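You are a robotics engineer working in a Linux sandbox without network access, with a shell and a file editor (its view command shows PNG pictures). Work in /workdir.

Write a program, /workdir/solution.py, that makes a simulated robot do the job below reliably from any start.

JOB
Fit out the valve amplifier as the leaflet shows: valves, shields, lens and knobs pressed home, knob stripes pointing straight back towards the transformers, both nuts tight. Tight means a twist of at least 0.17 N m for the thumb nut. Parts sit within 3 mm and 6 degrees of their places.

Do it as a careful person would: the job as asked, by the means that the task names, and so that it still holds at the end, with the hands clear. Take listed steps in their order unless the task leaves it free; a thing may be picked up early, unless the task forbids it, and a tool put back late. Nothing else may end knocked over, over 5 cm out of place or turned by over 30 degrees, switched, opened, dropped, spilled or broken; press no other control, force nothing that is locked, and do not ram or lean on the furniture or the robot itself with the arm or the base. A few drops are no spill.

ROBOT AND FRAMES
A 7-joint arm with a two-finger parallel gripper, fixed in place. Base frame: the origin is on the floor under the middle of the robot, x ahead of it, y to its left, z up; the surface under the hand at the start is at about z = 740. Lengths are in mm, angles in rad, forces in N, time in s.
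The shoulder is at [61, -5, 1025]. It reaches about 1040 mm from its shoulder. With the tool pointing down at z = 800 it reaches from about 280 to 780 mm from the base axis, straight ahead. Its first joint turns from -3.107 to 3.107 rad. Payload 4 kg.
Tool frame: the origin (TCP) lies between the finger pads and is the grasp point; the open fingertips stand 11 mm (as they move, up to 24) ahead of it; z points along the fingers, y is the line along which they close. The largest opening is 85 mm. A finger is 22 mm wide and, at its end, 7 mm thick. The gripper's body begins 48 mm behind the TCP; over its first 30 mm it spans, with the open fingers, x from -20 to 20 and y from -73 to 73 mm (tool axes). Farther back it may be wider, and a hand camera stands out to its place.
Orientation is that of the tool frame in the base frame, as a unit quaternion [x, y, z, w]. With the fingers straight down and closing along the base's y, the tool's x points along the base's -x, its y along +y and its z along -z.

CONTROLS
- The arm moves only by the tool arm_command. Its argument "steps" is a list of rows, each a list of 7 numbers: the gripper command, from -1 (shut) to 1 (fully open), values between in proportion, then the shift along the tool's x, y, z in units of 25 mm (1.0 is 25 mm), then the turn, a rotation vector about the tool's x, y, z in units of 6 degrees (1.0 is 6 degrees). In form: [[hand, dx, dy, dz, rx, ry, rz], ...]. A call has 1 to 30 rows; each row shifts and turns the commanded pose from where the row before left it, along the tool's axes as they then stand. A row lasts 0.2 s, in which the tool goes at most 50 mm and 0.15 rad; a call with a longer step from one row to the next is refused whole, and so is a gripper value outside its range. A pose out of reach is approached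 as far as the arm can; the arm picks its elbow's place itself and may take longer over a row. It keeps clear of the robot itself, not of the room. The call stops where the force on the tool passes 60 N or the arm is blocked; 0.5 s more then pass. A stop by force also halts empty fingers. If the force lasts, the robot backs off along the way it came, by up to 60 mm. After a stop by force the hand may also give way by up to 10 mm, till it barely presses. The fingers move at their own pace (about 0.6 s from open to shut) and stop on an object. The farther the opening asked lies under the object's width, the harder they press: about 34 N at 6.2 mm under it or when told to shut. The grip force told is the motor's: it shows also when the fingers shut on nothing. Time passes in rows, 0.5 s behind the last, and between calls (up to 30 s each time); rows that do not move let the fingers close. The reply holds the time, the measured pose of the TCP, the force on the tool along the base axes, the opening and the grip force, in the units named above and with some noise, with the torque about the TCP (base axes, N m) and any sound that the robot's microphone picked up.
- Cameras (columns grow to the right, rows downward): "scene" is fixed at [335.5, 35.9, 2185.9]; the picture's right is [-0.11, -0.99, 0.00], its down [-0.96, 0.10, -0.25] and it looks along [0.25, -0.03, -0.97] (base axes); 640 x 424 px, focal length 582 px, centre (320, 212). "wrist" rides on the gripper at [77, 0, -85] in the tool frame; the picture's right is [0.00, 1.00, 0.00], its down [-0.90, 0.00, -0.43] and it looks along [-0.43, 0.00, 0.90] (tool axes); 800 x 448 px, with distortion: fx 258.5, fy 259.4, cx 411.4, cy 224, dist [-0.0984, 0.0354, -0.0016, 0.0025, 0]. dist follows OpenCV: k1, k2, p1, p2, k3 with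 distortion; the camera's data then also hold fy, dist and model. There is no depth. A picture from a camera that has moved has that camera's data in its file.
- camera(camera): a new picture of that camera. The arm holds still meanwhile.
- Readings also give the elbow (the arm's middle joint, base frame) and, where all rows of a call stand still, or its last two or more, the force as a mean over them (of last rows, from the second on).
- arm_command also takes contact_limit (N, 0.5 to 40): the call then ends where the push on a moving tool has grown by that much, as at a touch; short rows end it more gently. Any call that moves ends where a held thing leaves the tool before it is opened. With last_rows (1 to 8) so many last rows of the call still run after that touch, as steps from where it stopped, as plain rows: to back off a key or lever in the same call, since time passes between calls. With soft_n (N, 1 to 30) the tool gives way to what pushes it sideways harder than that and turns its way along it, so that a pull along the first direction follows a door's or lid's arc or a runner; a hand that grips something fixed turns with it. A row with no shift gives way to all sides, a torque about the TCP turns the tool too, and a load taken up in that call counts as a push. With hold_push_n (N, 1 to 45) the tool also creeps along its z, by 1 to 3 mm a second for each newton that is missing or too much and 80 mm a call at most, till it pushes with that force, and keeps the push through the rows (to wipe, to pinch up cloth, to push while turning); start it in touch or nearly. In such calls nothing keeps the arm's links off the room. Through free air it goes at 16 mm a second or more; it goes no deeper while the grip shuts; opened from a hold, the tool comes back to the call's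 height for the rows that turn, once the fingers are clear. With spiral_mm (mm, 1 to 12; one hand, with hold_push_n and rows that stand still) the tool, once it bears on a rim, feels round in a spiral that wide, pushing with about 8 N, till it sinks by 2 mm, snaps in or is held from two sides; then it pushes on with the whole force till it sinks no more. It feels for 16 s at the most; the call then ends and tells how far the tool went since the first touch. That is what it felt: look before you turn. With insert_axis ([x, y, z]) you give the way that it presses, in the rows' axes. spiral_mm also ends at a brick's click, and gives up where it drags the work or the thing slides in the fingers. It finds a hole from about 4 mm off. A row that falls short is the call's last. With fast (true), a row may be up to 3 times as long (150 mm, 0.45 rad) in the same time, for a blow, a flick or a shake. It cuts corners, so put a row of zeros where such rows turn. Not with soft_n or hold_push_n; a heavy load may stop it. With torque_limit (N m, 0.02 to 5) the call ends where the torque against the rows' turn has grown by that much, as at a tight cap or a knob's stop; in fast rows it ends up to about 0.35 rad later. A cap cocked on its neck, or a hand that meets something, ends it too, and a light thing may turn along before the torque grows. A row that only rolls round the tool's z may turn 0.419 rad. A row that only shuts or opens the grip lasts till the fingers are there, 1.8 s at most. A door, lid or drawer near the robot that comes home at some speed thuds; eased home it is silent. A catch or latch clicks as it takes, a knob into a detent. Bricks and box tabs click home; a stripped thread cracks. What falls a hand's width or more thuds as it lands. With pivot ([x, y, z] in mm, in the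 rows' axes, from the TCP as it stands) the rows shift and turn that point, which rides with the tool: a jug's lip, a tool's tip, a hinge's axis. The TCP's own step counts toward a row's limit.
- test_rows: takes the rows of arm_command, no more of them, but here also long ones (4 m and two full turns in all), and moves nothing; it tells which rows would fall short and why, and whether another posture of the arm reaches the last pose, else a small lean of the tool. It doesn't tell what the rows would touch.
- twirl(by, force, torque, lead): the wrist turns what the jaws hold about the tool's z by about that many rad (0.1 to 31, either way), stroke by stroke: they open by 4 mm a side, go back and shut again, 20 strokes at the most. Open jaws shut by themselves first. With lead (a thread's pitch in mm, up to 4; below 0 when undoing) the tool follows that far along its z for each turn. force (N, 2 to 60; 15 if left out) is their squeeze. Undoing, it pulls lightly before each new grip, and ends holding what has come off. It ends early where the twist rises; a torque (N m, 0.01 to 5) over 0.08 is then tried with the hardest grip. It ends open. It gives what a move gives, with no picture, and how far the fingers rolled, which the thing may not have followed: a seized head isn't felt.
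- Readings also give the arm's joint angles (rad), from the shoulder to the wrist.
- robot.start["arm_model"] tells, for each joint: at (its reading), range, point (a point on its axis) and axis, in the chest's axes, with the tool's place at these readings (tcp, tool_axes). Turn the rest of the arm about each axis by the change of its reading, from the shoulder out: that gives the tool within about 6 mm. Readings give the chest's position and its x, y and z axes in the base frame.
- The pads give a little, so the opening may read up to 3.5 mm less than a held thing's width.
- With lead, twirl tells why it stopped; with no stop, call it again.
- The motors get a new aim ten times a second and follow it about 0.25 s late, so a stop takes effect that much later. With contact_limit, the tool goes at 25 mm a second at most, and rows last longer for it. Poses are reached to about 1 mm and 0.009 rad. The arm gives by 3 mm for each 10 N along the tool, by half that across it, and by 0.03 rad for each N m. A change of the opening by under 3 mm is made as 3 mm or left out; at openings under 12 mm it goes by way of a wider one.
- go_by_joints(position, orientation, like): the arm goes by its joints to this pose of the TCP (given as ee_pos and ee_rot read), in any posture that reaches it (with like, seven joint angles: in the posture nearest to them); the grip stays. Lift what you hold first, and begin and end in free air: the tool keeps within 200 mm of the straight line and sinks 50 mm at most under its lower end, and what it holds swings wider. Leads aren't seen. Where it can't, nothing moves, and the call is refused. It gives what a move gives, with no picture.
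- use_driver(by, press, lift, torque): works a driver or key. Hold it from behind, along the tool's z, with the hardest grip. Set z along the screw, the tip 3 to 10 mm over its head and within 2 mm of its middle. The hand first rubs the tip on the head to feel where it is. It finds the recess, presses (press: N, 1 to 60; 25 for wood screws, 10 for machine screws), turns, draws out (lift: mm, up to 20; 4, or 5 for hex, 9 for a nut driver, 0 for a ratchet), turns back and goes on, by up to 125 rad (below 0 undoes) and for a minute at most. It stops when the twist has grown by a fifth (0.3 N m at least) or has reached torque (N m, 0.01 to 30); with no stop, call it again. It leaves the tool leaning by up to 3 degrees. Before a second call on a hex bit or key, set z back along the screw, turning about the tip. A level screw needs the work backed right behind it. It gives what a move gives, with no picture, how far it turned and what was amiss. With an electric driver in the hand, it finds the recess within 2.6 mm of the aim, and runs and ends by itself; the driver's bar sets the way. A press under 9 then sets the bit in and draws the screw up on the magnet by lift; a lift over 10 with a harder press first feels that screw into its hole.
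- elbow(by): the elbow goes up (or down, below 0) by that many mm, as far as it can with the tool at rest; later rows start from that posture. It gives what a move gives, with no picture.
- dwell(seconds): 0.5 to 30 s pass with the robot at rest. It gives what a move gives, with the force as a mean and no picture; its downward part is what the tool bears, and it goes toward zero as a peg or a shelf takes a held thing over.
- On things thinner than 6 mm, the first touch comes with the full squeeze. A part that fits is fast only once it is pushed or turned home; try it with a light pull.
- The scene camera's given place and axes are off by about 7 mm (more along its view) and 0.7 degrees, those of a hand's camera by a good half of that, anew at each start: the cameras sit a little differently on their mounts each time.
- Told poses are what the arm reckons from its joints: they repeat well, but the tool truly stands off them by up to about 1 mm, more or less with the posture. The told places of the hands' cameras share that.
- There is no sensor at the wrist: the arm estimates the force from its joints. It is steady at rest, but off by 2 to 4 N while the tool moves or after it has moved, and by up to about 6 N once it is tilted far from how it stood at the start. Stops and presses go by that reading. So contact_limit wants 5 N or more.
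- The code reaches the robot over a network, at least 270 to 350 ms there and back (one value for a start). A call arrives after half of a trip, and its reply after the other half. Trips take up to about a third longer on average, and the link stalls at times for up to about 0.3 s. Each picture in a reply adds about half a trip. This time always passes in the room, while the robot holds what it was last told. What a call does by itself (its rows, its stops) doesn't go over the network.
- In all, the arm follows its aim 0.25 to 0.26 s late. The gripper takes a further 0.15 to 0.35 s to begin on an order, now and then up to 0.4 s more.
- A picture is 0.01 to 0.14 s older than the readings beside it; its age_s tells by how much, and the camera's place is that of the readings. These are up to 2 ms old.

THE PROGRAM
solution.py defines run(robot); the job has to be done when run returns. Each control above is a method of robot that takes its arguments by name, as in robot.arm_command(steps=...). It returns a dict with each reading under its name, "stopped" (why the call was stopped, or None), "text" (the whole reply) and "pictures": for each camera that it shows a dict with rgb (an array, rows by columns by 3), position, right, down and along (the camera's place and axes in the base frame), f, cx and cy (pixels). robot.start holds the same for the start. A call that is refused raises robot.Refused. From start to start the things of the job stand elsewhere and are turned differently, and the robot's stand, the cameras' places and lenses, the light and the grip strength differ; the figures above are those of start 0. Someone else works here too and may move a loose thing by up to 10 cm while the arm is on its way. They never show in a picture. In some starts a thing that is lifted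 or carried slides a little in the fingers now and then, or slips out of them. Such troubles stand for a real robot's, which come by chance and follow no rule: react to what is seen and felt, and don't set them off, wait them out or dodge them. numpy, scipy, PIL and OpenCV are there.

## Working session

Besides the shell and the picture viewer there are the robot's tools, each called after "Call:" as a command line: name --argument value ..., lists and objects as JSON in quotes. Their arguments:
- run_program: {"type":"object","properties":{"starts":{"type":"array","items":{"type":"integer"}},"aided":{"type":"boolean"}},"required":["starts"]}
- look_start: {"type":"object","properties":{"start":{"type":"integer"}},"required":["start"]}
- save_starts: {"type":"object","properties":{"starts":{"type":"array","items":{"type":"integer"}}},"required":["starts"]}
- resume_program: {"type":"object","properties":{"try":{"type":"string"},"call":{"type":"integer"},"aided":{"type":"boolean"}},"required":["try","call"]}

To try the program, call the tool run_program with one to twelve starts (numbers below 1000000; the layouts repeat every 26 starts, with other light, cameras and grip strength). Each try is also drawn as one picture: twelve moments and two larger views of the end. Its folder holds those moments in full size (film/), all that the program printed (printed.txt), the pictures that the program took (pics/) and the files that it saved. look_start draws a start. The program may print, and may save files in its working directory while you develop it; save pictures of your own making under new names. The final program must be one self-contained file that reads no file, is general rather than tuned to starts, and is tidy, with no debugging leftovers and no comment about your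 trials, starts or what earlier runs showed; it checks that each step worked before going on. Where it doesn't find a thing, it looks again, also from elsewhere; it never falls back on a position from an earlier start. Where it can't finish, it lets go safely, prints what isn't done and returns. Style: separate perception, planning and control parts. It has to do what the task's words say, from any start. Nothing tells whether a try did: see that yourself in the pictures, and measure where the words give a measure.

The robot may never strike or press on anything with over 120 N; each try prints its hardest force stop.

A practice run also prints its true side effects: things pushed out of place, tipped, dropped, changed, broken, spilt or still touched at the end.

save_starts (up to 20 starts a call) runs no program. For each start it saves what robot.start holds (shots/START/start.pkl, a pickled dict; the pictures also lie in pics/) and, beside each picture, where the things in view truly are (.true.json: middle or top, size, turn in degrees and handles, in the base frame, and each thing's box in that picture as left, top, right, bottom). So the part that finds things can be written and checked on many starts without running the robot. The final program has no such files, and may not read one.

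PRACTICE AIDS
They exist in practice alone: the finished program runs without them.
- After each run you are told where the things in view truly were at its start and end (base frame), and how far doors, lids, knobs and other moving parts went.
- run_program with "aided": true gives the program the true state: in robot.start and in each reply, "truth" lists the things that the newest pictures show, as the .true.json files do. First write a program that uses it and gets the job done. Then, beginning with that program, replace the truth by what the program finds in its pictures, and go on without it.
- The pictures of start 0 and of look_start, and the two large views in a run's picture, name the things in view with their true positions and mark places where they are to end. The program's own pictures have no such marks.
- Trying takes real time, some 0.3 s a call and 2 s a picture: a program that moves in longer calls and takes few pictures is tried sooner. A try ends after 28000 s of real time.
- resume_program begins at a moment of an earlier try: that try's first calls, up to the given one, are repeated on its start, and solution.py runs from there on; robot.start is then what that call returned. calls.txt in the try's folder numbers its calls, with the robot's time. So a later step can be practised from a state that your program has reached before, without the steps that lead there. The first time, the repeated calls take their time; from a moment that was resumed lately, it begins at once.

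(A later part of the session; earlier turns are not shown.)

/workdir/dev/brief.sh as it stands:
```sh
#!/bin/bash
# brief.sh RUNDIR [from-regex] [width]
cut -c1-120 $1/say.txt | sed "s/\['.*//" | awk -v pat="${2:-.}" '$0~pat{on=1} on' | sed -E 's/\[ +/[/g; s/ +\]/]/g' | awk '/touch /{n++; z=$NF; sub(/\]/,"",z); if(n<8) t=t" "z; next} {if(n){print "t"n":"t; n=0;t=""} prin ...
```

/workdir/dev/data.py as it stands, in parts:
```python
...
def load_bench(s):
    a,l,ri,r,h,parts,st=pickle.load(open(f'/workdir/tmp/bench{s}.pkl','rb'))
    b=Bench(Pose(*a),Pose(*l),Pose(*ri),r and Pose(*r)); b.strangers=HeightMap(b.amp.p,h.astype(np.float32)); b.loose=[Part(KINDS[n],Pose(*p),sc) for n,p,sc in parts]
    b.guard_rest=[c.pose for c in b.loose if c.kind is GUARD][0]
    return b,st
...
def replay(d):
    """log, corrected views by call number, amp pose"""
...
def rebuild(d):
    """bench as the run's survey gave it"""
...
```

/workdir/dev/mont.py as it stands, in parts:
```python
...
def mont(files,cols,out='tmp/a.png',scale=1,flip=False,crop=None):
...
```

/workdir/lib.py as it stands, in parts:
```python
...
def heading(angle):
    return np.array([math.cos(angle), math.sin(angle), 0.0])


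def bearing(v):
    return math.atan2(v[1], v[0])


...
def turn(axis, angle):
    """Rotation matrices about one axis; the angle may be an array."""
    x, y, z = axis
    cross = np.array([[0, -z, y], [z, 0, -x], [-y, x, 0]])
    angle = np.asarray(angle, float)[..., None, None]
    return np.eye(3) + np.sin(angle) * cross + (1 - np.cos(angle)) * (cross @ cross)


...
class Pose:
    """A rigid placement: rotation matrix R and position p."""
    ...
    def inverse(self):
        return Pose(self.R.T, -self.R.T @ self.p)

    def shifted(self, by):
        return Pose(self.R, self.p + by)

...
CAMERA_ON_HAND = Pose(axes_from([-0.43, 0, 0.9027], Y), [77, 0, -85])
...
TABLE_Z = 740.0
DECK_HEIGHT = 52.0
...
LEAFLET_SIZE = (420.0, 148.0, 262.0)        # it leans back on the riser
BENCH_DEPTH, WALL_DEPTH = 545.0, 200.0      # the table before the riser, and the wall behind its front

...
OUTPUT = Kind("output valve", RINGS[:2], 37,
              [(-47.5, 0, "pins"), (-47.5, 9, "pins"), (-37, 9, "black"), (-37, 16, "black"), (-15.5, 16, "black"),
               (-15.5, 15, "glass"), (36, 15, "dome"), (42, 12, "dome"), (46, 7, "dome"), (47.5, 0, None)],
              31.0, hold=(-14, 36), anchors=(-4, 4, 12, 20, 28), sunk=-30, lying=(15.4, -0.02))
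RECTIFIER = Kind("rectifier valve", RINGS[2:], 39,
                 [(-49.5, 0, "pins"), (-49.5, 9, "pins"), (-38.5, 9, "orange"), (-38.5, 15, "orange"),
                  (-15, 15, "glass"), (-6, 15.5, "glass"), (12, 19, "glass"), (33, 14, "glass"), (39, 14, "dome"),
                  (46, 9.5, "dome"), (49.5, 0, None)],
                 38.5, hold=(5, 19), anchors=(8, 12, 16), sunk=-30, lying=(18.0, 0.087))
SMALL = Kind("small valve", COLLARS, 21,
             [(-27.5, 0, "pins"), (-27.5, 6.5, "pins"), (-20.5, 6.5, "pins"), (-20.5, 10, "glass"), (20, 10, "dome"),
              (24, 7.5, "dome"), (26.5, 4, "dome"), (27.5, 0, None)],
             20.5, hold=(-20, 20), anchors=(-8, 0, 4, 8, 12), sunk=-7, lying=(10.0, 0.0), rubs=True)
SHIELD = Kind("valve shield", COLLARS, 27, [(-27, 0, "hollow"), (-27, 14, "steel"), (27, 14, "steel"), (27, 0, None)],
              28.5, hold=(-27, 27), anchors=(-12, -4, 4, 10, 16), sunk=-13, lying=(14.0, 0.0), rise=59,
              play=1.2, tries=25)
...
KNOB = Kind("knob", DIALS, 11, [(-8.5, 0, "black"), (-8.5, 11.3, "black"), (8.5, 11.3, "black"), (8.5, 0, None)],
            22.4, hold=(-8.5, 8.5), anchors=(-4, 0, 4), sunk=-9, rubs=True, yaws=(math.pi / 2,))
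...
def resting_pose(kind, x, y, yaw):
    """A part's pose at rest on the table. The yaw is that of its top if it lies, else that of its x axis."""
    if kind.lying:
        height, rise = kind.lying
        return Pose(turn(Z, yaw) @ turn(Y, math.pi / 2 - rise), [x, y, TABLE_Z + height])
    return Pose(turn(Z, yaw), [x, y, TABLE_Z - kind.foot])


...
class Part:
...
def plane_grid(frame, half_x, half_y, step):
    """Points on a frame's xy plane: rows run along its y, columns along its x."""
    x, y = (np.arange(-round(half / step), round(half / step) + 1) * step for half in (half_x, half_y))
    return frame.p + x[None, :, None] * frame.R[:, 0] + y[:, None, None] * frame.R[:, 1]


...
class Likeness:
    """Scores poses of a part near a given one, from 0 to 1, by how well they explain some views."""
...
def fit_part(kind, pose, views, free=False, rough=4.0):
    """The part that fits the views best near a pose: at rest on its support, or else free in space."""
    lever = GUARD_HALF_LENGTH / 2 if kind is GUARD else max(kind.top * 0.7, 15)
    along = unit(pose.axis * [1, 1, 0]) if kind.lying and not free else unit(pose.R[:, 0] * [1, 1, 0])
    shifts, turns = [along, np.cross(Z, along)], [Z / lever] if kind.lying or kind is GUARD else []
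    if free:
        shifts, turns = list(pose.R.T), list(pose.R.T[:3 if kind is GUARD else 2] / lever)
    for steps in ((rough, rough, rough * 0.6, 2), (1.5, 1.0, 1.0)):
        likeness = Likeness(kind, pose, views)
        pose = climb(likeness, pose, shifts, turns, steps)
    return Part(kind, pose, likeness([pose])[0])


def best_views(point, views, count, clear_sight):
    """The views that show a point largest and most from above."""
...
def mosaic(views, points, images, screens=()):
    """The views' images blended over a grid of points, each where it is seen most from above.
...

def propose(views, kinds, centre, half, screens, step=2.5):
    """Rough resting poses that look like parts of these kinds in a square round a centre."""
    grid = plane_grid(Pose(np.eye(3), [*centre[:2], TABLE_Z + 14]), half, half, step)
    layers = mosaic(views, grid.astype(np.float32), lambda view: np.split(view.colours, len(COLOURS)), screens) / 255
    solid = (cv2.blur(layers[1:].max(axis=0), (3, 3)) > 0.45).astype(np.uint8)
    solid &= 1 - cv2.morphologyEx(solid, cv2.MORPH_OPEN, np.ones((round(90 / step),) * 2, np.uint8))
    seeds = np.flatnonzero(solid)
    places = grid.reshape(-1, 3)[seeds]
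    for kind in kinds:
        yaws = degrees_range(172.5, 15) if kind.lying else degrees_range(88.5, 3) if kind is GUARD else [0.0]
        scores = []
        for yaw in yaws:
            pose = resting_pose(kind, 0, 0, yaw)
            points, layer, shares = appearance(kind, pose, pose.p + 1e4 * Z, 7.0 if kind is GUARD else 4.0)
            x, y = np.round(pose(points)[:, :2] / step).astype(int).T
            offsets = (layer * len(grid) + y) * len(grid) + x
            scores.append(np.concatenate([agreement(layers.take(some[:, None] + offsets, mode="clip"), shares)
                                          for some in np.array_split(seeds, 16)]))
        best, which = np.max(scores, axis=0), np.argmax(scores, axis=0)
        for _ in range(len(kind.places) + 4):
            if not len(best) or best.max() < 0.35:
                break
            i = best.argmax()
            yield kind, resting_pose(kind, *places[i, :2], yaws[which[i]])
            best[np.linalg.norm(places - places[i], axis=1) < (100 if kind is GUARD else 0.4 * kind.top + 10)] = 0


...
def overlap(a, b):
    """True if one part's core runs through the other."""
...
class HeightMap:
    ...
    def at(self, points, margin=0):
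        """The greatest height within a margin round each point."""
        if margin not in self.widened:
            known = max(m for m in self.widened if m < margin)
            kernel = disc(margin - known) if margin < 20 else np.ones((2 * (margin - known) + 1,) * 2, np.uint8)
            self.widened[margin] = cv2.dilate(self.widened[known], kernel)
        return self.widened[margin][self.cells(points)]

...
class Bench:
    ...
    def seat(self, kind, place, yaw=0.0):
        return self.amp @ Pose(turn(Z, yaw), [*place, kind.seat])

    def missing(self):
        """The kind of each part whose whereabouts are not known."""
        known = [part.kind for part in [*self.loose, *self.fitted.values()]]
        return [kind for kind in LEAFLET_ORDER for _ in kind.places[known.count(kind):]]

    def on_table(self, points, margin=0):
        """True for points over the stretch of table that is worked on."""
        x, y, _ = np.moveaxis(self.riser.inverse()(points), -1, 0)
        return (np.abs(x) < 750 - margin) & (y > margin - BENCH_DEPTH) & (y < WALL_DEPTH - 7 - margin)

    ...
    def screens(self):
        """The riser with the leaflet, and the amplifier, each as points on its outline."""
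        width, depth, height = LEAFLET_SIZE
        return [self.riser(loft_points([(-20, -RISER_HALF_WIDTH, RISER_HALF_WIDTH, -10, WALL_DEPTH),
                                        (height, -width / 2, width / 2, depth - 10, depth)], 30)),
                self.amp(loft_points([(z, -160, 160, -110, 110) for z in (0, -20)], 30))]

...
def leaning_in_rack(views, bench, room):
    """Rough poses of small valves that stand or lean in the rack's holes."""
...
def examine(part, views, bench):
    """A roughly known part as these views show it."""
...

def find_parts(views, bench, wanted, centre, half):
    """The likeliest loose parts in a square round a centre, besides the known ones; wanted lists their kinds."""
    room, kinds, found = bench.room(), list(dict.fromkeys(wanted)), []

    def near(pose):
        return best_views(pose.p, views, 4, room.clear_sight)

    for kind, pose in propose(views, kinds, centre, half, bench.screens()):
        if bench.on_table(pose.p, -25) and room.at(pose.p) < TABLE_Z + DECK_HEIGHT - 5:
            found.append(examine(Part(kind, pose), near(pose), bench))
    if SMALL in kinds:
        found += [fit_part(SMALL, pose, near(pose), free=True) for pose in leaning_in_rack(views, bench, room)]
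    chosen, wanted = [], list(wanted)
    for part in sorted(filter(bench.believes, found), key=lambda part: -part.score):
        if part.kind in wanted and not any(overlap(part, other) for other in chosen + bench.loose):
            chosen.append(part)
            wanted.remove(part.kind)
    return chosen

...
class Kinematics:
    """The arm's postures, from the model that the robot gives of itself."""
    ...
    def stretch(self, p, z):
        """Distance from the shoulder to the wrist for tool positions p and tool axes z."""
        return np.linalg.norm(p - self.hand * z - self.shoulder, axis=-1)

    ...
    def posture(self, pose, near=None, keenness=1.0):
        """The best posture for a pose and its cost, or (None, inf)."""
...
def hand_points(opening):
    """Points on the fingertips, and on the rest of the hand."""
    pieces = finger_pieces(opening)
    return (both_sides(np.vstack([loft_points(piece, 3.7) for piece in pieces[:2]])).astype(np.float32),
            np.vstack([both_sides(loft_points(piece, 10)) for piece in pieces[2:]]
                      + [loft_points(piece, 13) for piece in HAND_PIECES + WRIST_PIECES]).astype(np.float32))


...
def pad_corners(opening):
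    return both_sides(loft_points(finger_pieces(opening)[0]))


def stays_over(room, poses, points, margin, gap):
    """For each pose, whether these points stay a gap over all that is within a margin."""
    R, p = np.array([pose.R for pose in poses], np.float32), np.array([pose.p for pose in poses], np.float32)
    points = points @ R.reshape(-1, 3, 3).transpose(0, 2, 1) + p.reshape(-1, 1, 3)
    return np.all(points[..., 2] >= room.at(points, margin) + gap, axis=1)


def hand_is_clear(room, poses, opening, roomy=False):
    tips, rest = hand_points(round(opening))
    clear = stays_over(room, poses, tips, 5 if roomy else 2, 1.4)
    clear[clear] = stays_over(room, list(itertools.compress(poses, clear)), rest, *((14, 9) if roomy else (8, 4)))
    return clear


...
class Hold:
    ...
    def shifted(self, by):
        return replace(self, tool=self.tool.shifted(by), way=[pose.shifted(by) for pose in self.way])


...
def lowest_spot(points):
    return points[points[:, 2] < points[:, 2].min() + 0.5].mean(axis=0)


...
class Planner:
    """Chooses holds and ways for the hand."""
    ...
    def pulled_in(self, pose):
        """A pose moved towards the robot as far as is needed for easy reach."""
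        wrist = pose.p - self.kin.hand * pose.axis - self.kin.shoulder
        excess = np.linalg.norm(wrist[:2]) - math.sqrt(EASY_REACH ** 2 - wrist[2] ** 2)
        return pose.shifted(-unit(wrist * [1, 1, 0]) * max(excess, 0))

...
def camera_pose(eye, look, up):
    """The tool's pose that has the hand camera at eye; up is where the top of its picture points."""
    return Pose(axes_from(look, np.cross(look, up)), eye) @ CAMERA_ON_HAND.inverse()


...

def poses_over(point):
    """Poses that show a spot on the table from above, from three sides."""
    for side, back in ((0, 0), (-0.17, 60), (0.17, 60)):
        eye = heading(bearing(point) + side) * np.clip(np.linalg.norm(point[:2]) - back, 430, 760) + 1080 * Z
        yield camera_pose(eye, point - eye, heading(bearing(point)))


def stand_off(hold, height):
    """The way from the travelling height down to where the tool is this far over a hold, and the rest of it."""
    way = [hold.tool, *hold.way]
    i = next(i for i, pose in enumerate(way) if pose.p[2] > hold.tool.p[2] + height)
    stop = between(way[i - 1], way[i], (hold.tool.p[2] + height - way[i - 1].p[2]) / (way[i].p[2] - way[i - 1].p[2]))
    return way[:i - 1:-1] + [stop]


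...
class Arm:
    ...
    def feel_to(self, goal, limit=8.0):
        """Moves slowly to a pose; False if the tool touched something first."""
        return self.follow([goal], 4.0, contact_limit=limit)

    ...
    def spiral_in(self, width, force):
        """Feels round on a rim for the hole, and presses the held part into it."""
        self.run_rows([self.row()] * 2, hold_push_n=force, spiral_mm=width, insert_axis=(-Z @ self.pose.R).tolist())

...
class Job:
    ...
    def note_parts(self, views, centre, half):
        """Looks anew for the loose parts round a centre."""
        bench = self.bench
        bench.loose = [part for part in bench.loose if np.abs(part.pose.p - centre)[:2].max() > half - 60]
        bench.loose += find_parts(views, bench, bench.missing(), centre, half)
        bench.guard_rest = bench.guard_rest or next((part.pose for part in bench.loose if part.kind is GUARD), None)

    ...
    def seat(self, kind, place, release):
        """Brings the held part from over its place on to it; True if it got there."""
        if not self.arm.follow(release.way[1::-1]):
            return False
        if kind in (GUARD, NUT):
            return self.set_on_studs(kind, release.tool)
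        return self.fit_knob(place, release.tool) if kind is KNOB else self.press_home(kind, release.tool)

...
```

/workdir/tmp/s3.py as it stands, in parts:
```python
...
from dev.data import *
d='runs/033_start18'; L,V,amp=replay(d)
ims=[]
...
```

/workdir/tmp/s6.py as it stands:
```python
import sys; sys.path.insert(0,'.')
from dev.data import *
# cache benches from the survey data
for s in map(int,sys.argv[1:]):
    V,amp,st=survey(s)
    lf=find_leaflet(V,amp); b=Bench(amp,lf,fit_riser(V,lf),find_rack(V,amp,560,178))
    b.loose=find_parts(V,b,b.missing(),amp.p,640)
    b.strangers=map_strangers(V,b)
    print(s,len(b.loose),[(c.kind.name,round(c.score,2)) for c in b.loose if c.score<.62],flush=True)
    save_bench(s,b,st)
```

```bash
cd /workdir && python - <<'EOF'
s=open('src/b2_parts.py').read()
s=s.replace('''def propose(views, kinds, centre, half, screens, step=2.5):
    """Rough resting poses that look like parts of these kinds in a square round a centre."""''','''def propose(views, kinds, centre, half, screens, allowed, step=2.5):
    """Rough parts of these kinds that seem to rest at allowed points in a square round a centre."""''')
s=s.replace("    seeds = np.flatnonzero(solid)\n","    seeds = np.flatnonzero(solid & allowed(grid))\n")
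s=s.replace("            yield kind, resting_pose(kind, *places[i, :2], yaws[which[i]])","            yield Part(kind, resting_pose(kind, *places[i, :2], yaws[which[i]]))")
open('src/b2_parts.py','w').write(s)
s=open('src/b3_room.py').read()
old=s[s.index("def find_parts("):]
new='''def find_parts(views, bench, centre, half, expected=()):
    """The likeliest of the missing parts in a square round a centre, where some may be expected to lie."""
    room, wanted, chosen = bench.room(), bench.missing(), []

    def near(pose):
        return best_views(pose.p, views, 4, room.clear_sight)

    def allowed(points):
        return bench.on_table(points, -25) & (room.at(points) < TABLE_Z + DECK_HEIGHT - 5)

    rough = [*expected, *propose(views, dict.fromkeys(wanted), centre, half, bench.screens(), allowed)]
    found = [examine(part, near(part.pose), bench) for part in rough]
    if SMALL in wanted:
        found += [fit_part(SMALL, pose, near(pose), free=True) for pose in leaning_in_rack(views, bench, room)]
    for part in sorted(filter(bench.believes, found), key=lambda part: -part.score):
        if part.kind in wanted and not any(overlap(part, other) for other in chosen + bench.loose):
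            chosen.append(part)
            wanted.remove(part.kind)
    return chosen
'''
s=s.replace(old,new)
s=s.replace("return (np.abs(x) < 750 - margin)","return (np.abs(x) < BENCH_HALF_WIDTH - margin)")
open('src/b3_room.py','w').write(s)
s=open('src/a2_things.py').read()
s=s.replace("BENCH_DEPTH, WALL_DEPTH = 545.0, 200.0      # the table before the riser, and the wall behind its front",
"BENCH_HALF_WIDTH, BENCH_DEPTH = 680.0, 545.0        # the stretch of table before the riser\nWALL_DEPTH = 200.0")
open('src/a2_things.py','w').write(s)
s=open('src/e_job.py').read()
s=s.replace('''        bench.loose = [part for part in bench.loose if np.abs(part.pose.p - centre)[:2].max() > half - 60]
        bench.loose += find_parts(views, bench, bench.missing(), centre, half)
''','''        expected = [part for part in bench.loose if np.abs(part.pose.p - centre)[:2].max() < half - 60]
        bench.loose = [part for part in bench.loose if part not in expected]
        bench.loose += find_parts(views, bench, centre, half, expected)
''')
open('src/e_job.py','w').write(s)
for f in ('dev/data.py','tmp/s6.py'):
    s=open(f).read(); s=s.replace("find_parts(V,b,b.missing(),amp.p,640)","find_parts(V,b,amp.p,640)"); open(f,'w').write(s)
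EOF
dev/build.sh lib.py; cat > tmp/s11.py <<'EOF'
import sys; sys.path.insert(0,'.')
from dev.data import *
d='runs/033_start18'; b,VS,st=rebuild(d); L,V,amp=replay(d)
show=lambda ps:[(p.kind.name,p.pose.p[:2].round().tolist(),round(float(p.score),2)) for p in ps]
b.loose=[p for p in b.loose if p.pose.p[1]>-50 or p.kind is not OUTPUT]; b.fitted[OUTPUT,(0,12)]=Part(OUTPUT,b.seat(OUTPUT,(0,12)))
all_=list(b.loose); c=np.array([685,320,755.])
views=[V[k] for k in (83,85,88)]
exp=[p for p in b.loose if np.abs(p.pose.p-c)[:2].max()<140]; b.loose=[p for p in b.loose if p not in exp]
print(show(exp)); print(show(find_parts(views,b,c,200))); print(show(find_parts(views,b,c,200,exp)))
b.loose=[p for p in all_ if p.kind is not KNOB]
views=[V[c] for c in V.calls if 897<c<=926]
print(show(find_parts(views,b,amp.p,760)))
g=plane_grid(Pose(b.riser.R,b.riser([600,-200,-110])),200,400,1.0)
lay=mosaic(VS,g.astype(np.float32),lambda v:list(v.rgb.transpose(2,0,1)))
print([(x,int(lay[0,300,x-400])) for x in range(640,780,10)])
EOF
python tmp/s11.py
```

```text
[('output valve', [685.0, 320.0], 0.75), ('rectifier valve', [669.0, 185.0], 0.73), ('valve shield', [717.0, 242.0], 0.72)]
[('output valve', [686.0, 321.0], 0.84), ('valve shield', [714.0, 243.0], 0.81)]
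[('output valve', [686.0, 321.0], 0.84), ('valve shield', [714.0, 243.0], 0.81)]
[('knob', [531.0, -363.0], 0.78)]
[(640, 129), (650, 127), (660, 130), (670, 133), (680, 132), (690, 135), (700, 65), (710, 60), (720, 66), (730, 65), (740, 68), (750, 69), (760, 70), (770, 66)]
```

```bash
cd /workdir && cat >> tmp/s11.py <<'EOF'
views=[V[k] for k in (83,85,88)]; room=b.room(without=b.loose)
p=exp[1]; near=best_views(p.pose.p,views,4,room.clear_sight); print('near',len(near))
for v in views:
    q=examine(p,[v],b); print(show([q]),q.pose.p,q.pose.axis)
print([t for t in V[83].truth if 'rect' in t['name']])
print([t for t in V[254].truth if 'rect' in t['name']] if 254 in V.calls else V.calls)
mont([np.ascontiguousarray(V[k].rgb[...,::-1]) for k in (83,85,88,[c for c in V.calls if c<=254][-2],[c for c in V.calls if c<=254][-1])],2)
EOF
python tmp/s11.py | tail -7
```

```text
[(640, 129), (650, 127), (660, 130), (670, 133), (680, 132), (690, 135), (700, 65), (710, 60), (720, 66), (730, 65), (740, 68), (750, 69), (760, 70), (770, 66)]
near 0
[('rectifier valve', [671.0, 188.0], 0.71)] [670.85 187.69 758.  ] [ 0.88 -0.47  0.09]
[('rectifier valve', [670.0, 185.0], 0.75)] [669.65 185.45 758.  ] [ 0.84 -0.53  0.09]
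[('rectifier valve', [670.0, 187.0], 0.74)] [669.62 186.97 758.  ] [ 0.87 -0.49  0.09]
[{'name': 'rectifier valve', 'centre': [670.0, 187.0, 758.0], 'size': [39.0, 38.0, 99.0], 'yaw': 60.0, 'tilt': 85, 'foot_top_z': [735.0, 781.0]}]
[{'name': 'rectifier valve', 'centre': [670.0, 187.0, 758.0], 'size': [39.0, 38.0, 99.0], 'yaw': 60.0, 'tilt': 85, 'foot_top_z': [735.0, 781.0]}]
```

View /workdir/tmp/a.png

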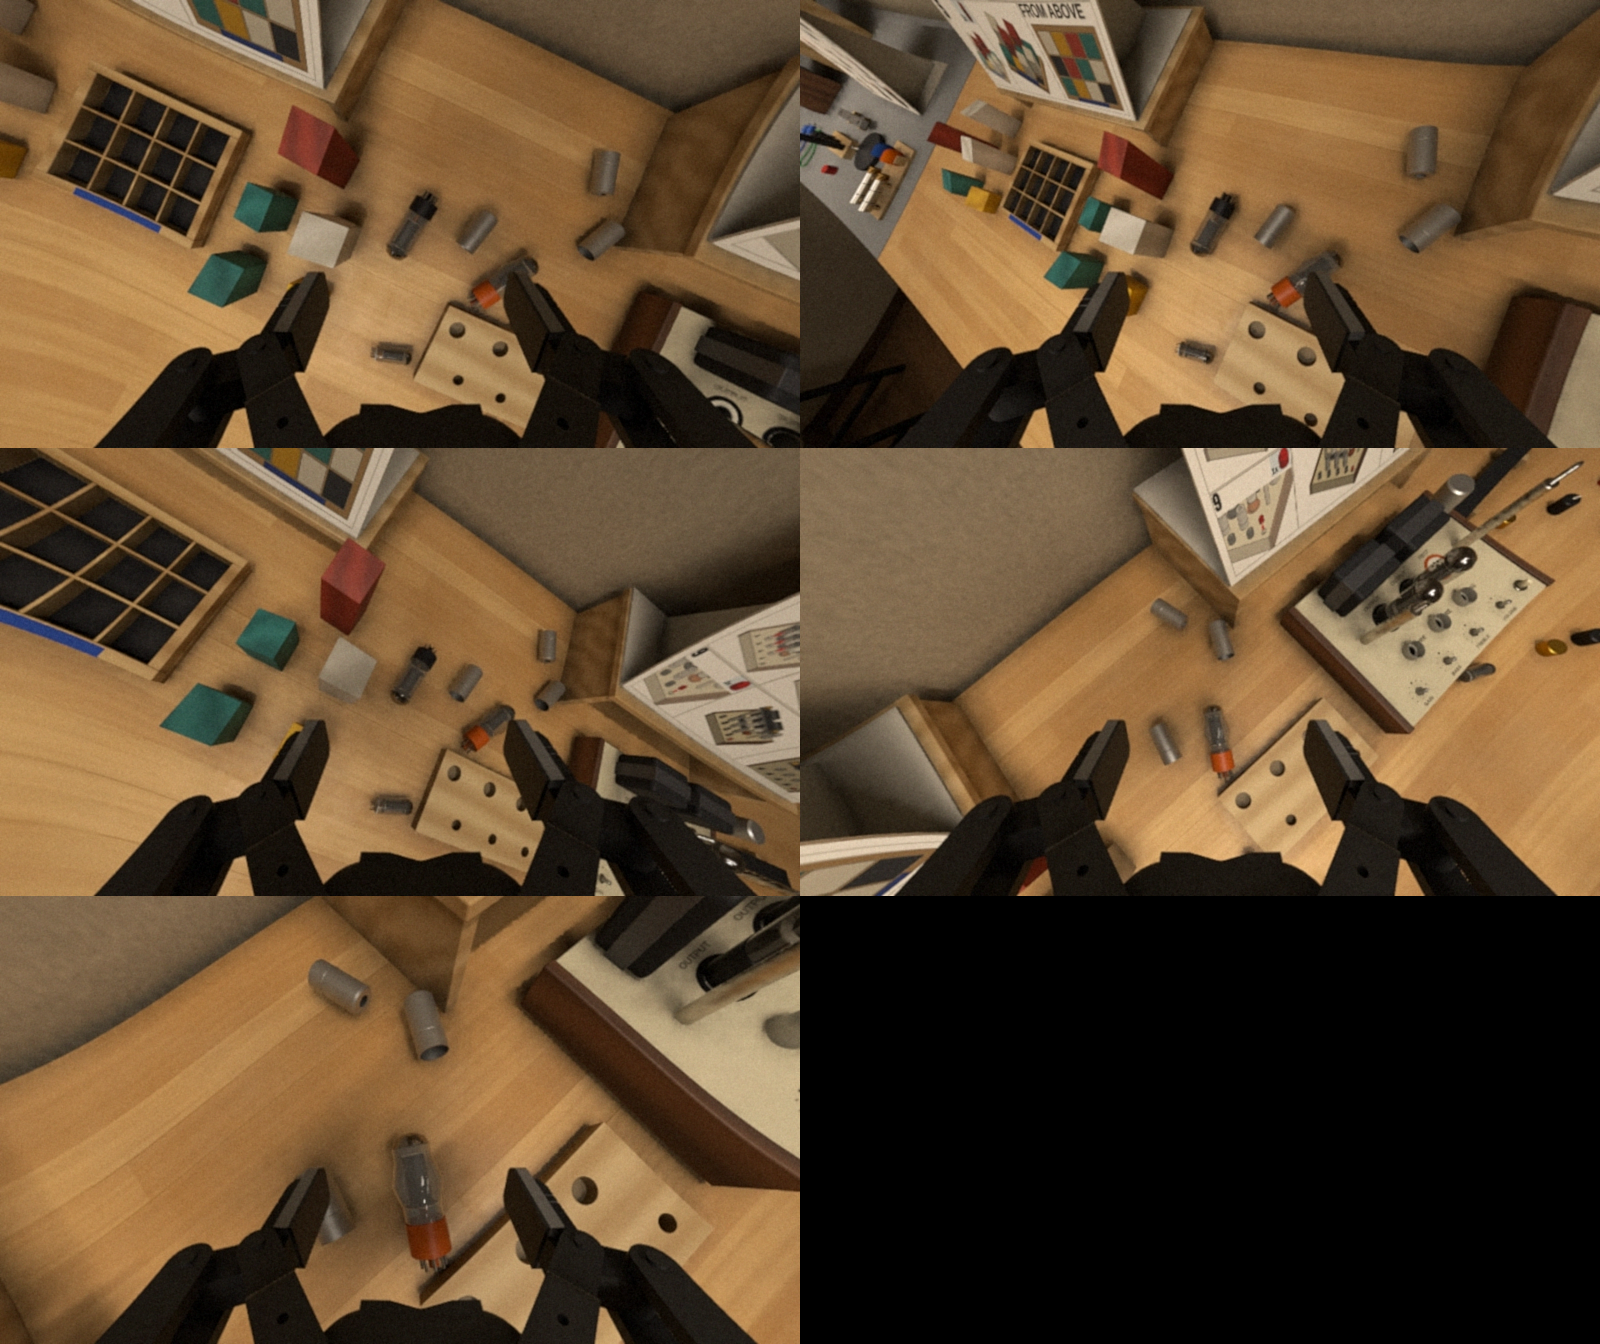

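```bash
cd /workdir && python - <<'EOF'
s=open('src/b2_parts.py').read()
s=s.replace('''    for steps in ((rough, rough, rough * 0.6, 2), (1.5, 1.0, 1.0)):
''','''    elif kind.long:
        runs = rough * np.arange(-7, 8)
        scores = Likeness(kind, pose, views)([pose.shifted(run * along) for run in runs])
        pose = pose.shifted(runs[np.argmax(scores - np.abs(runs) / 1000)] * along)
    for steps in ((rough, rough, rough * 0.6, 2), (1.5, 1.0, 1.0)):
''')
open('src/b2_parts.py','w').write(s)
s=open('src/c4_looks.py').read()
old=s[s.index("def poses_over"):s.index("def stand_off")]
new='''def poses_over(point):
    """Poses that show a spot on the table from above, from three sides; the fingers hide another patch in each."""
    outward = heading(bearing(point))
    for side, back, short in ((0, 0, 100), (-0.17, 60, 0), (0.17, 60, 50)):
        eye = heading(bearing(point) + side) * np.clip(np.linalg.norm(point[:2]) - back, 430, 760) + 1080 * Z
        yield camera_pose(eye, point - short * outward - eye, outward)


'''
s=s.replace(old,new)
open('src/c4_looks.py','w').write(s)
s=open('src/e_job.py').read()
s=s.replace('''        """Looks anew for the loose parts round a centre."""
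        bench = self.bench
        expected = [part for part in bench.loose if np.abs(part.pose.p - centre)[:2].max() < half - 60]
''','''        """Looks anew for the loose parts round a centre; a known part that no view could show is kept."""
        bench, room = self.bench, self.bench.room()
        expected = [part for part in bench.loose if np.abs(part.pose.p - centre)[:2].max() < half - 60
                    and best_views(part.pose.p, views, 1, room.clear_sight)]
''')
open('src/e_job.py','w').write(s)
EOF
dev/build.sh lib.py; cat > tmp/s12.py <<'EOF'
import sys; sys.path.insert(0,'.')
from dev.data import *
d='runs/033_start18'; b,VS,st=rebuild(d); L,V,amp=replay(d)
vs=[V[c] for c in V.calls if c<=254][-2:]
p=Part(RECTIFIER,resting_pose(RECTIFIER,692,173,math.radians(-30)))
q=examine(p,vs,b); print(q.pose.p,q.score)
# reachability of poses_over
pl=Planner(Kinematics(st)); room=b.room()
for r in (250,300,400,500,600,700,800,900,1000):
    out=[]
    for a in (-1,-.5,0,.45):
        ps=[pl.pulled_in(p) for p in poses_over(heading(a)*r+750*Z)]
        out.append(''.join('Y' if pl.kin.posture(p)[0] is not None and hand_is_clear(room,[p],85,True)[0] else '-' for p in ps))
    print(r,out,[ (p@CAMERA_ON_HAND).p.round() for p in ps])
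EOF
python tmp/s12.py
```

```text
[670.69 186.55 758.  ] 0.7624924790272511
250 ['YYY', 'YYY', 'YYY', 'YYY'] [array([ 387.,  187., 1080.]), array([ 413.,  119., 1080.]), array([ 350.,  250., 1080.])]
300 ['YYY', 'YYY', 'YYY', 'YYY'] [array([ 387.,  187., 1080.]), array([ 413.,  119., 1080.]), array([ 350.,  250., 1080.])]
400 ['YYY', 'YYY', 'YYY', 'YYY'] [array([ 387.,  187., 1080.]), array([ 413.,  119., 1080.]), array([ 350.,  250., 1080.])]
500 ['YYY', 'YYY', 'YYY', 'Y-Y'] [array([ 450.,  217., 1080.]), array([ 423.,  122., 1080.]), array([ 358.,  256., 1080.])]
600 ['YYY', 'YYY', 'YYY', 'YYY'] [array([ 540.,  261., 1080.]), array([ 519.,  149., 1080.]), array([ 439.,  314., 1080.])]
700 ['YYY', 'YYY', 'YYY', 'YYY'] [array([ 630.,  304., 1080.]), array([ 615.,  177., 1080.]), array([ 521.,  372., 1080.])]
800 ['YYY', 'YYY', 'YYY', 'YYY'] [array([ 684.,  331., 1080.]), array([ 711.,  205., 1080.]), array([ 602.,  430., 1080.])]
900 ['YYY', 'YYY', 'YYY', 'YYY'] [array([ 684.,  331., 1080.]), array([ 730.,  210., 1080.]), array([ 619.,  442., 1080.])]
1000 ['YYY', 'YYY', 'YYY', 'YYY'] [array([ 684.,  331., 1080.]), array([ 730.,  210., 1080.]), array([ 619.,  442., 1080.])]
```

```bash
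cd /workdir && dev/brief.sh runs/033_start16 "guard" 200; dev/brief.sh runs/033_start21 "shield" 220; cat tmp/r14.py
```

```text
386 valve guard (0, 12) fetch [695. -687.] 8.0;seen 0.88 1.5 0;gap -30.0
409 valve guard (0, 12) fetch [685. -698.] 7.8;seen 0.88 0.9 0;gap -30.0
431 valve guard (0, 12) fetch [685. -698.] 8.1;seen 0.81 0.7 0;gap -30.0
452 valve guard (0, 12) fetch [701. -705.] 7.1;seen 0.82 0.8 0;gap -30.0
474 valve guard search
503 valve guard (0, 12) fetch [701. -704.] 8.3;seen 0.81 1.0 0;gap -30.0
524 valve guard (0, 12) fetch [689. -721.] 8.3;seen 0.83 0.5 0;gap -30.0
546 valve guard (0, 12) fetch [689. -721.] 8.8;seen 0.82 0.5 0;gap -30.0
567 valve guard (0, 12) fetch [707. -730.] 8.4;seen 0.81 5.3 4;gap -30.0
588 valve guard (0, 12) fetch [707. -730.] 9.8;seen 0.74 0.5 0;gap -30.0
609 valve guard (0, 12) shove [722. -749.] 0;seen 0.92 0.5 0;618 shoved [-1.1 -0.6 -0.2]
633 valve guard search
662 valve guard search
691 valve guard search
720 valve guard search;peak MB 413;

287 valve shield (-75, -42) fit [536. 190.] 5.5;seen 0.63 2.1 1;gap -1.0;t1: 12.9;p12.5F;t1: 12.9;p12.5F;t1: 2.;p0.6T
330 valve shield (45, -42) fit [911. 347.] 3.8;seen 0.74 3.5 2;gap -0.1;344 refused [0.3 1.1 -0. 0.5 -0.3 0.8 0.4] [-0.4 0.6 0. 1.5 -0.9 1. -1.4];t1: 0.2;p-0.9T
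360 valve shield (-15, -42) shove [973. 240.] 0;seen 0.67 0.9 1;373 shoved [3.4 -0.7 -24.4]
386 valve shield search
415 valve shield search
444 valve shield search
473 valve shield search
502 valve shield search
531 valve shield search
560 valve shield search
589 valve shield search
618 valve shield search
647 valve shield search
676 valve shield search
705 valve shield search
734 valve shield search;peak MB 412;

import sys; sys.path.insert(0,'.')
from dev.data import *
d=sys.argv[1]; a,b_=int(sys.argv[2]),int(sys.argv[3]); what=sys.argv[4]
L,V,amp=replay(d)
for n,name,args,r in L:
    if a<=n<=b_ and isinstance(r,dict) and 'ee_rot' in r and r.get('truth'):
        tool=Pose(Rotation.from_quat(r['ee_rot']).as_matrix(),r['ee_pos'])
        ts=[t for t in r['truth'] if what in t['name']]
        if not ts: continue
        t=min(ts,key=lambda t:np.linalg.norm(tool.p-t['centre']))
        print(n,name[:5],tool.p.round(1),tool.axis.round(2),t['centre'],'tilt',t.get('tilt'),t['yaw'],'intool',tool.inverse()(t['centre']).round(1),'amp',amp.inverse()(t['centre']).round(1),r['finger_gap'],np.round(r['wrist_force']))
```

```bash
cd /workdir && cat > tmp/s13.py <<'EOF'
import sys; sys.path.insert(0,'.')
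from dev.data import *
d='runs/033_start21'; L,V,amp=replay(d); b,st=load_bench(21); inv=b.riser.inverse()
for n,name,args,r in L:
    if 362<=n<=375 and isinstance(r,dict) and 'ee_rot' in r:
        tool=Pose(Rotation.from_quat(r['ee_rot']).as_matrix(),r['ee_pos'])
        ts=[t for t in r.get('truth') or [] if 'shield' in t['name'] and t['centre'][0]>850]
        print(n,name[:5],{k:v for k,v in args.items() if k in('hold_push_n','contact_limit')},len(args.get('steps',[])),'tip',inv(tool(lowest_spot(pad_corners(0.)@tool.R.T)@tool.R)).round(1),(inv.R@tool.axis).round(2),(inv.R@tool.R[:,1]).round(2),[(inv(t['centre']).round(),t['yaw'],t['tilt']) for t in ts],r['finger_gap'],np.round(r['wrist_force']),r['time_s'])
cs=[c for c in V.calls if 360<c<390]
mont([np.ascontiguousarray(V[k].rgb[...,::-1]) for k in cs[:4]],2)
print(inv(Kinematics(st).shoulder),Kinematics(st).reach,Kinematics(st).hand, bearing(b.riser.R[:,1]))
EOF
python tmp/s13.py
```

```text
362 go_by {} 0 tip [  27.  -184.8  159.5] [-0.35  0.45 -0.82] [-0.21 -0.89 -0.4 ] [(array([-248.,   97.,  -96.]), -26.0, 90)] 85.3 [1. 1. 0.] 769.0
363 go_by {} 0 tip [ -14.  -107.5  125.9] [ 0.05  0.44 -0.9 ] [ 0.86 -0.47 -0.18] [(array([-248.,   97.,  -96.]), -26.0, 90)] 85.3 [1. 0. 1.] 771.9
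364 go_by {} 0 tip [-142.5   12.2  196.2] [ 0.25  0.74 -0.63] [0.71 0.3  0.64] [(array([-248.,   97.,  -96.]), -26.0, 90)] 85.3 [1. 0. 1.] 774.9
365 go_by {} 0 tip [-263.9   52.4  133.6] [ 0.23  0.84 -0.5 ] [0.13 0.48 0.87] [(array([-248.,   97.,  -96.]), -26.0, 90)] 85.3 [ 0. -0.  0.] 777.6
367 arm_c {} 7 tip [-264.7   52.5  -17.1] [ 0.22  0.84 -0.5 ] [0.12 0.49 0.86] [(array([-248.,   97.,  -96.]), -26.0, 90)] 85.3 [2. 1. 1.] 780.5
369 arm_c {} 1 tip [-264.5   52.2  -18.7] [ 0.22  0.83 -0.5 ] [0.12 0.49 0.86] [(array([-248.,   97.,  -96.]), -26.0, 90)] 0.0 [1. 1. 1.] 784.0
370 arm_c {} 5 tip [-264.6   53.7  -66.6] [ 0.22  0.84 -0.5 ] [0.13 0.48 0.87] [(array([-248.,   97.,  -96.]), -26.0, 90)] 0.0 [-1.  1.  1.] 785.9
371 arm_c {} 1 tip [-263.5   52.3  -66.5] [ 0.23  0.84 -0.5 ] [0.13 0.48 0.87] [(array([-248.,   97.,  -96.]), -26.0, 90)] 0.0 [-0.  2.  0.] 787.0
372 arm_c {'contact_limit': 8.0} 9 tip [-261.3   78.5  -83.7] [ 0.22  0.84 -0.5 ] [0.13 0.48 0.87] [(array([-249.,   99.,  -96.]), 64.0, 90)] 0.0 [-2.  2.  4.] 789.6
373 arm_c {'hold_push_n': 5.0} 20 tip [-289.2   12.7 -106.2] [ 0.22  0.83 -0.5 ] [0.13 0.49 0.86] [(array([-422.,  157.,  -96.]), 66.0, 90)] 0.0 [ 3. -0.  6.] 794.5
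374 arm_c {} 4 tip [-298.9  -22.7  -91.4] [ 0.23  0.84 -0.5 ] [0.12 0.48 0.87] [(array([-423.,  157.,  -96.]), 66.0, 90)] 0.0 [1. 0. 2.] 796.2
375 arm_c {} 10 tip [-295.6  -12.6  132.5] [ 0.22  0.84 -0.5 ] [0.13 0.48 0.87] [(array([-423.,  157.,  -96.]), 66.0, 90)] 0.0 [0. 0. 1.] 799.1
[  -8.98 -817.04  174.9 ] 729.0894655110642 309.4999924809067 0.00014268696721496252
```

View /workdir/tmp/a.png

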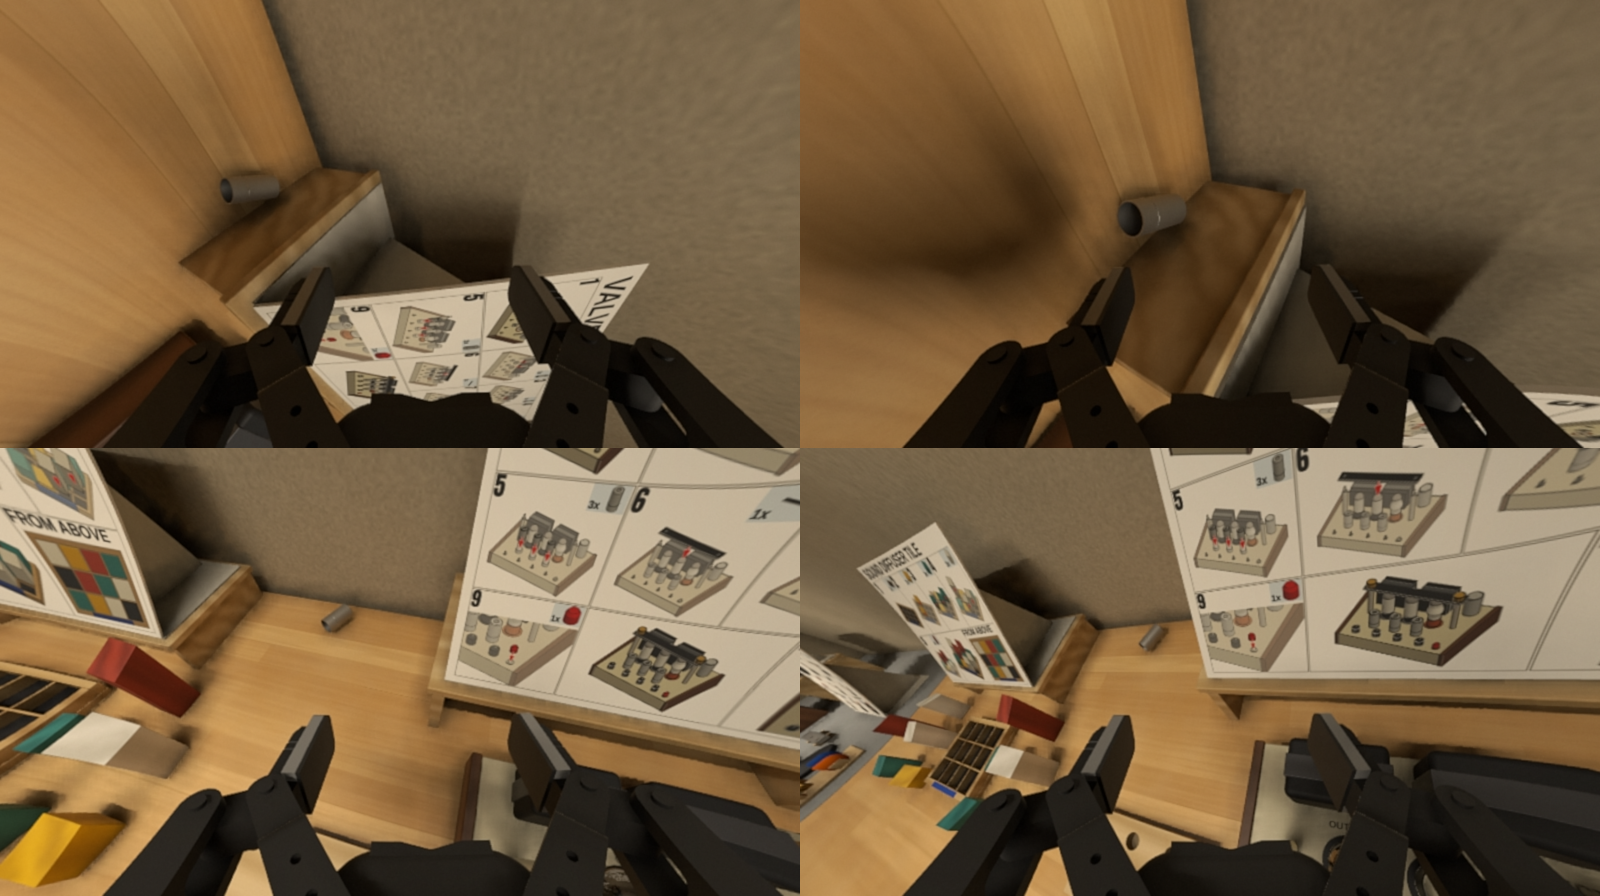

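```bash
cd /workdir && cat > tmp/s14.py <<'EOF'
import sys; sys.path.insert(0,'.')
from dev.data import *
b,st=load_bench(21); pl=Planner(Kinematics(st)); inv=b.riser.inverse()
part=max((p for p in b.loose if p.kind is SHIELD),key=lambda p:p.pose.p[0]); print(inv(part.pose.p),inv.R@part.pose.axis)
room=b.room(without=b.loose); tips,rest=hand_points(0)
for along in (-.4,-.2,0,.2,.4,.55):
    res=[]
    for yaw in np.arange(-40,20,2.):
        for lean in np.arange(50,80,2.5):
            for roll in (90,270):
                R=turn(Z,math.radians(yaw))@turn(Y,math.pi-math.radians(lean))@turn(Z,math.radians(roll))
                top=part.pose([0,0,-along*27])+14*Z
                tool=Pose(R,top-lowest_spot(pad_corners(0.)@R.T))
                s=pl.kin.stretch(tool.p,tool.axis)
                if s>728: continue
                m=max([m for m in (0,2,4,6,8,10,12) if stays_over(room,[tool],rest,m,3)[0] and stays_over(room,[tool],tips,2,1)[0]],default=-1)
                if m>=0: res.append((m,round(-s),yaw,lean,roll,pl.kin.posture(tool)[1]))
    print(along,sorted(res,reverse=True)[:3])
EOF
python tmp/s14.py
```

```text
[-249.29   95.88  -96.  ] [ 0.43  0.9  -0.  ]
-0.4 []
-0.2 []
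0 [(4, -725, np.float64(-20.0), np.float64(67.5), 270, inf), (2, -710, np.float64(-16.0), np.float64(67.5), 270, np.float64(0.7664419428747172)), (2, -717, np.float64(-18.0), np.float64(67.5), 270, np.float64(1.152490887959991))]
0.2 [(8, -714, np.float64(-18.0), np.float64(67.5), 270, np.float64(0.9492508123409238)), (8, -722, np.float64(-20.0), np.float64(67.5), 270, inf), (6, -707, np.float64(-16.0), np.float64(67.5), 270, np.float64(0.6291688289183912))]
0.4 [(12, -704, np.float64(-16.0), np.float64(67.5), 270, np.float64(0.522773288526061)), (12, -711, np.float64(-18.0), np.float64(67.5), 270, np.float64(0.787095580021103)), (12, -719, np.float64(-20.0), np.float64(67.5), 270, np.float64(1.1911960461865405))]
0.55 [(12, -687, np.float64(-12.0), np.float64(67.5), 270, np.float64(0.3377314474730832)), (12, -694, np.float64(-14.0), np.float64(67.5), 270, np.float64(0.3445729968764151)), (12, -701, np.float64(-16.0), np.float64(67.5), 270, np.float64(0.4601214527839079))]
```

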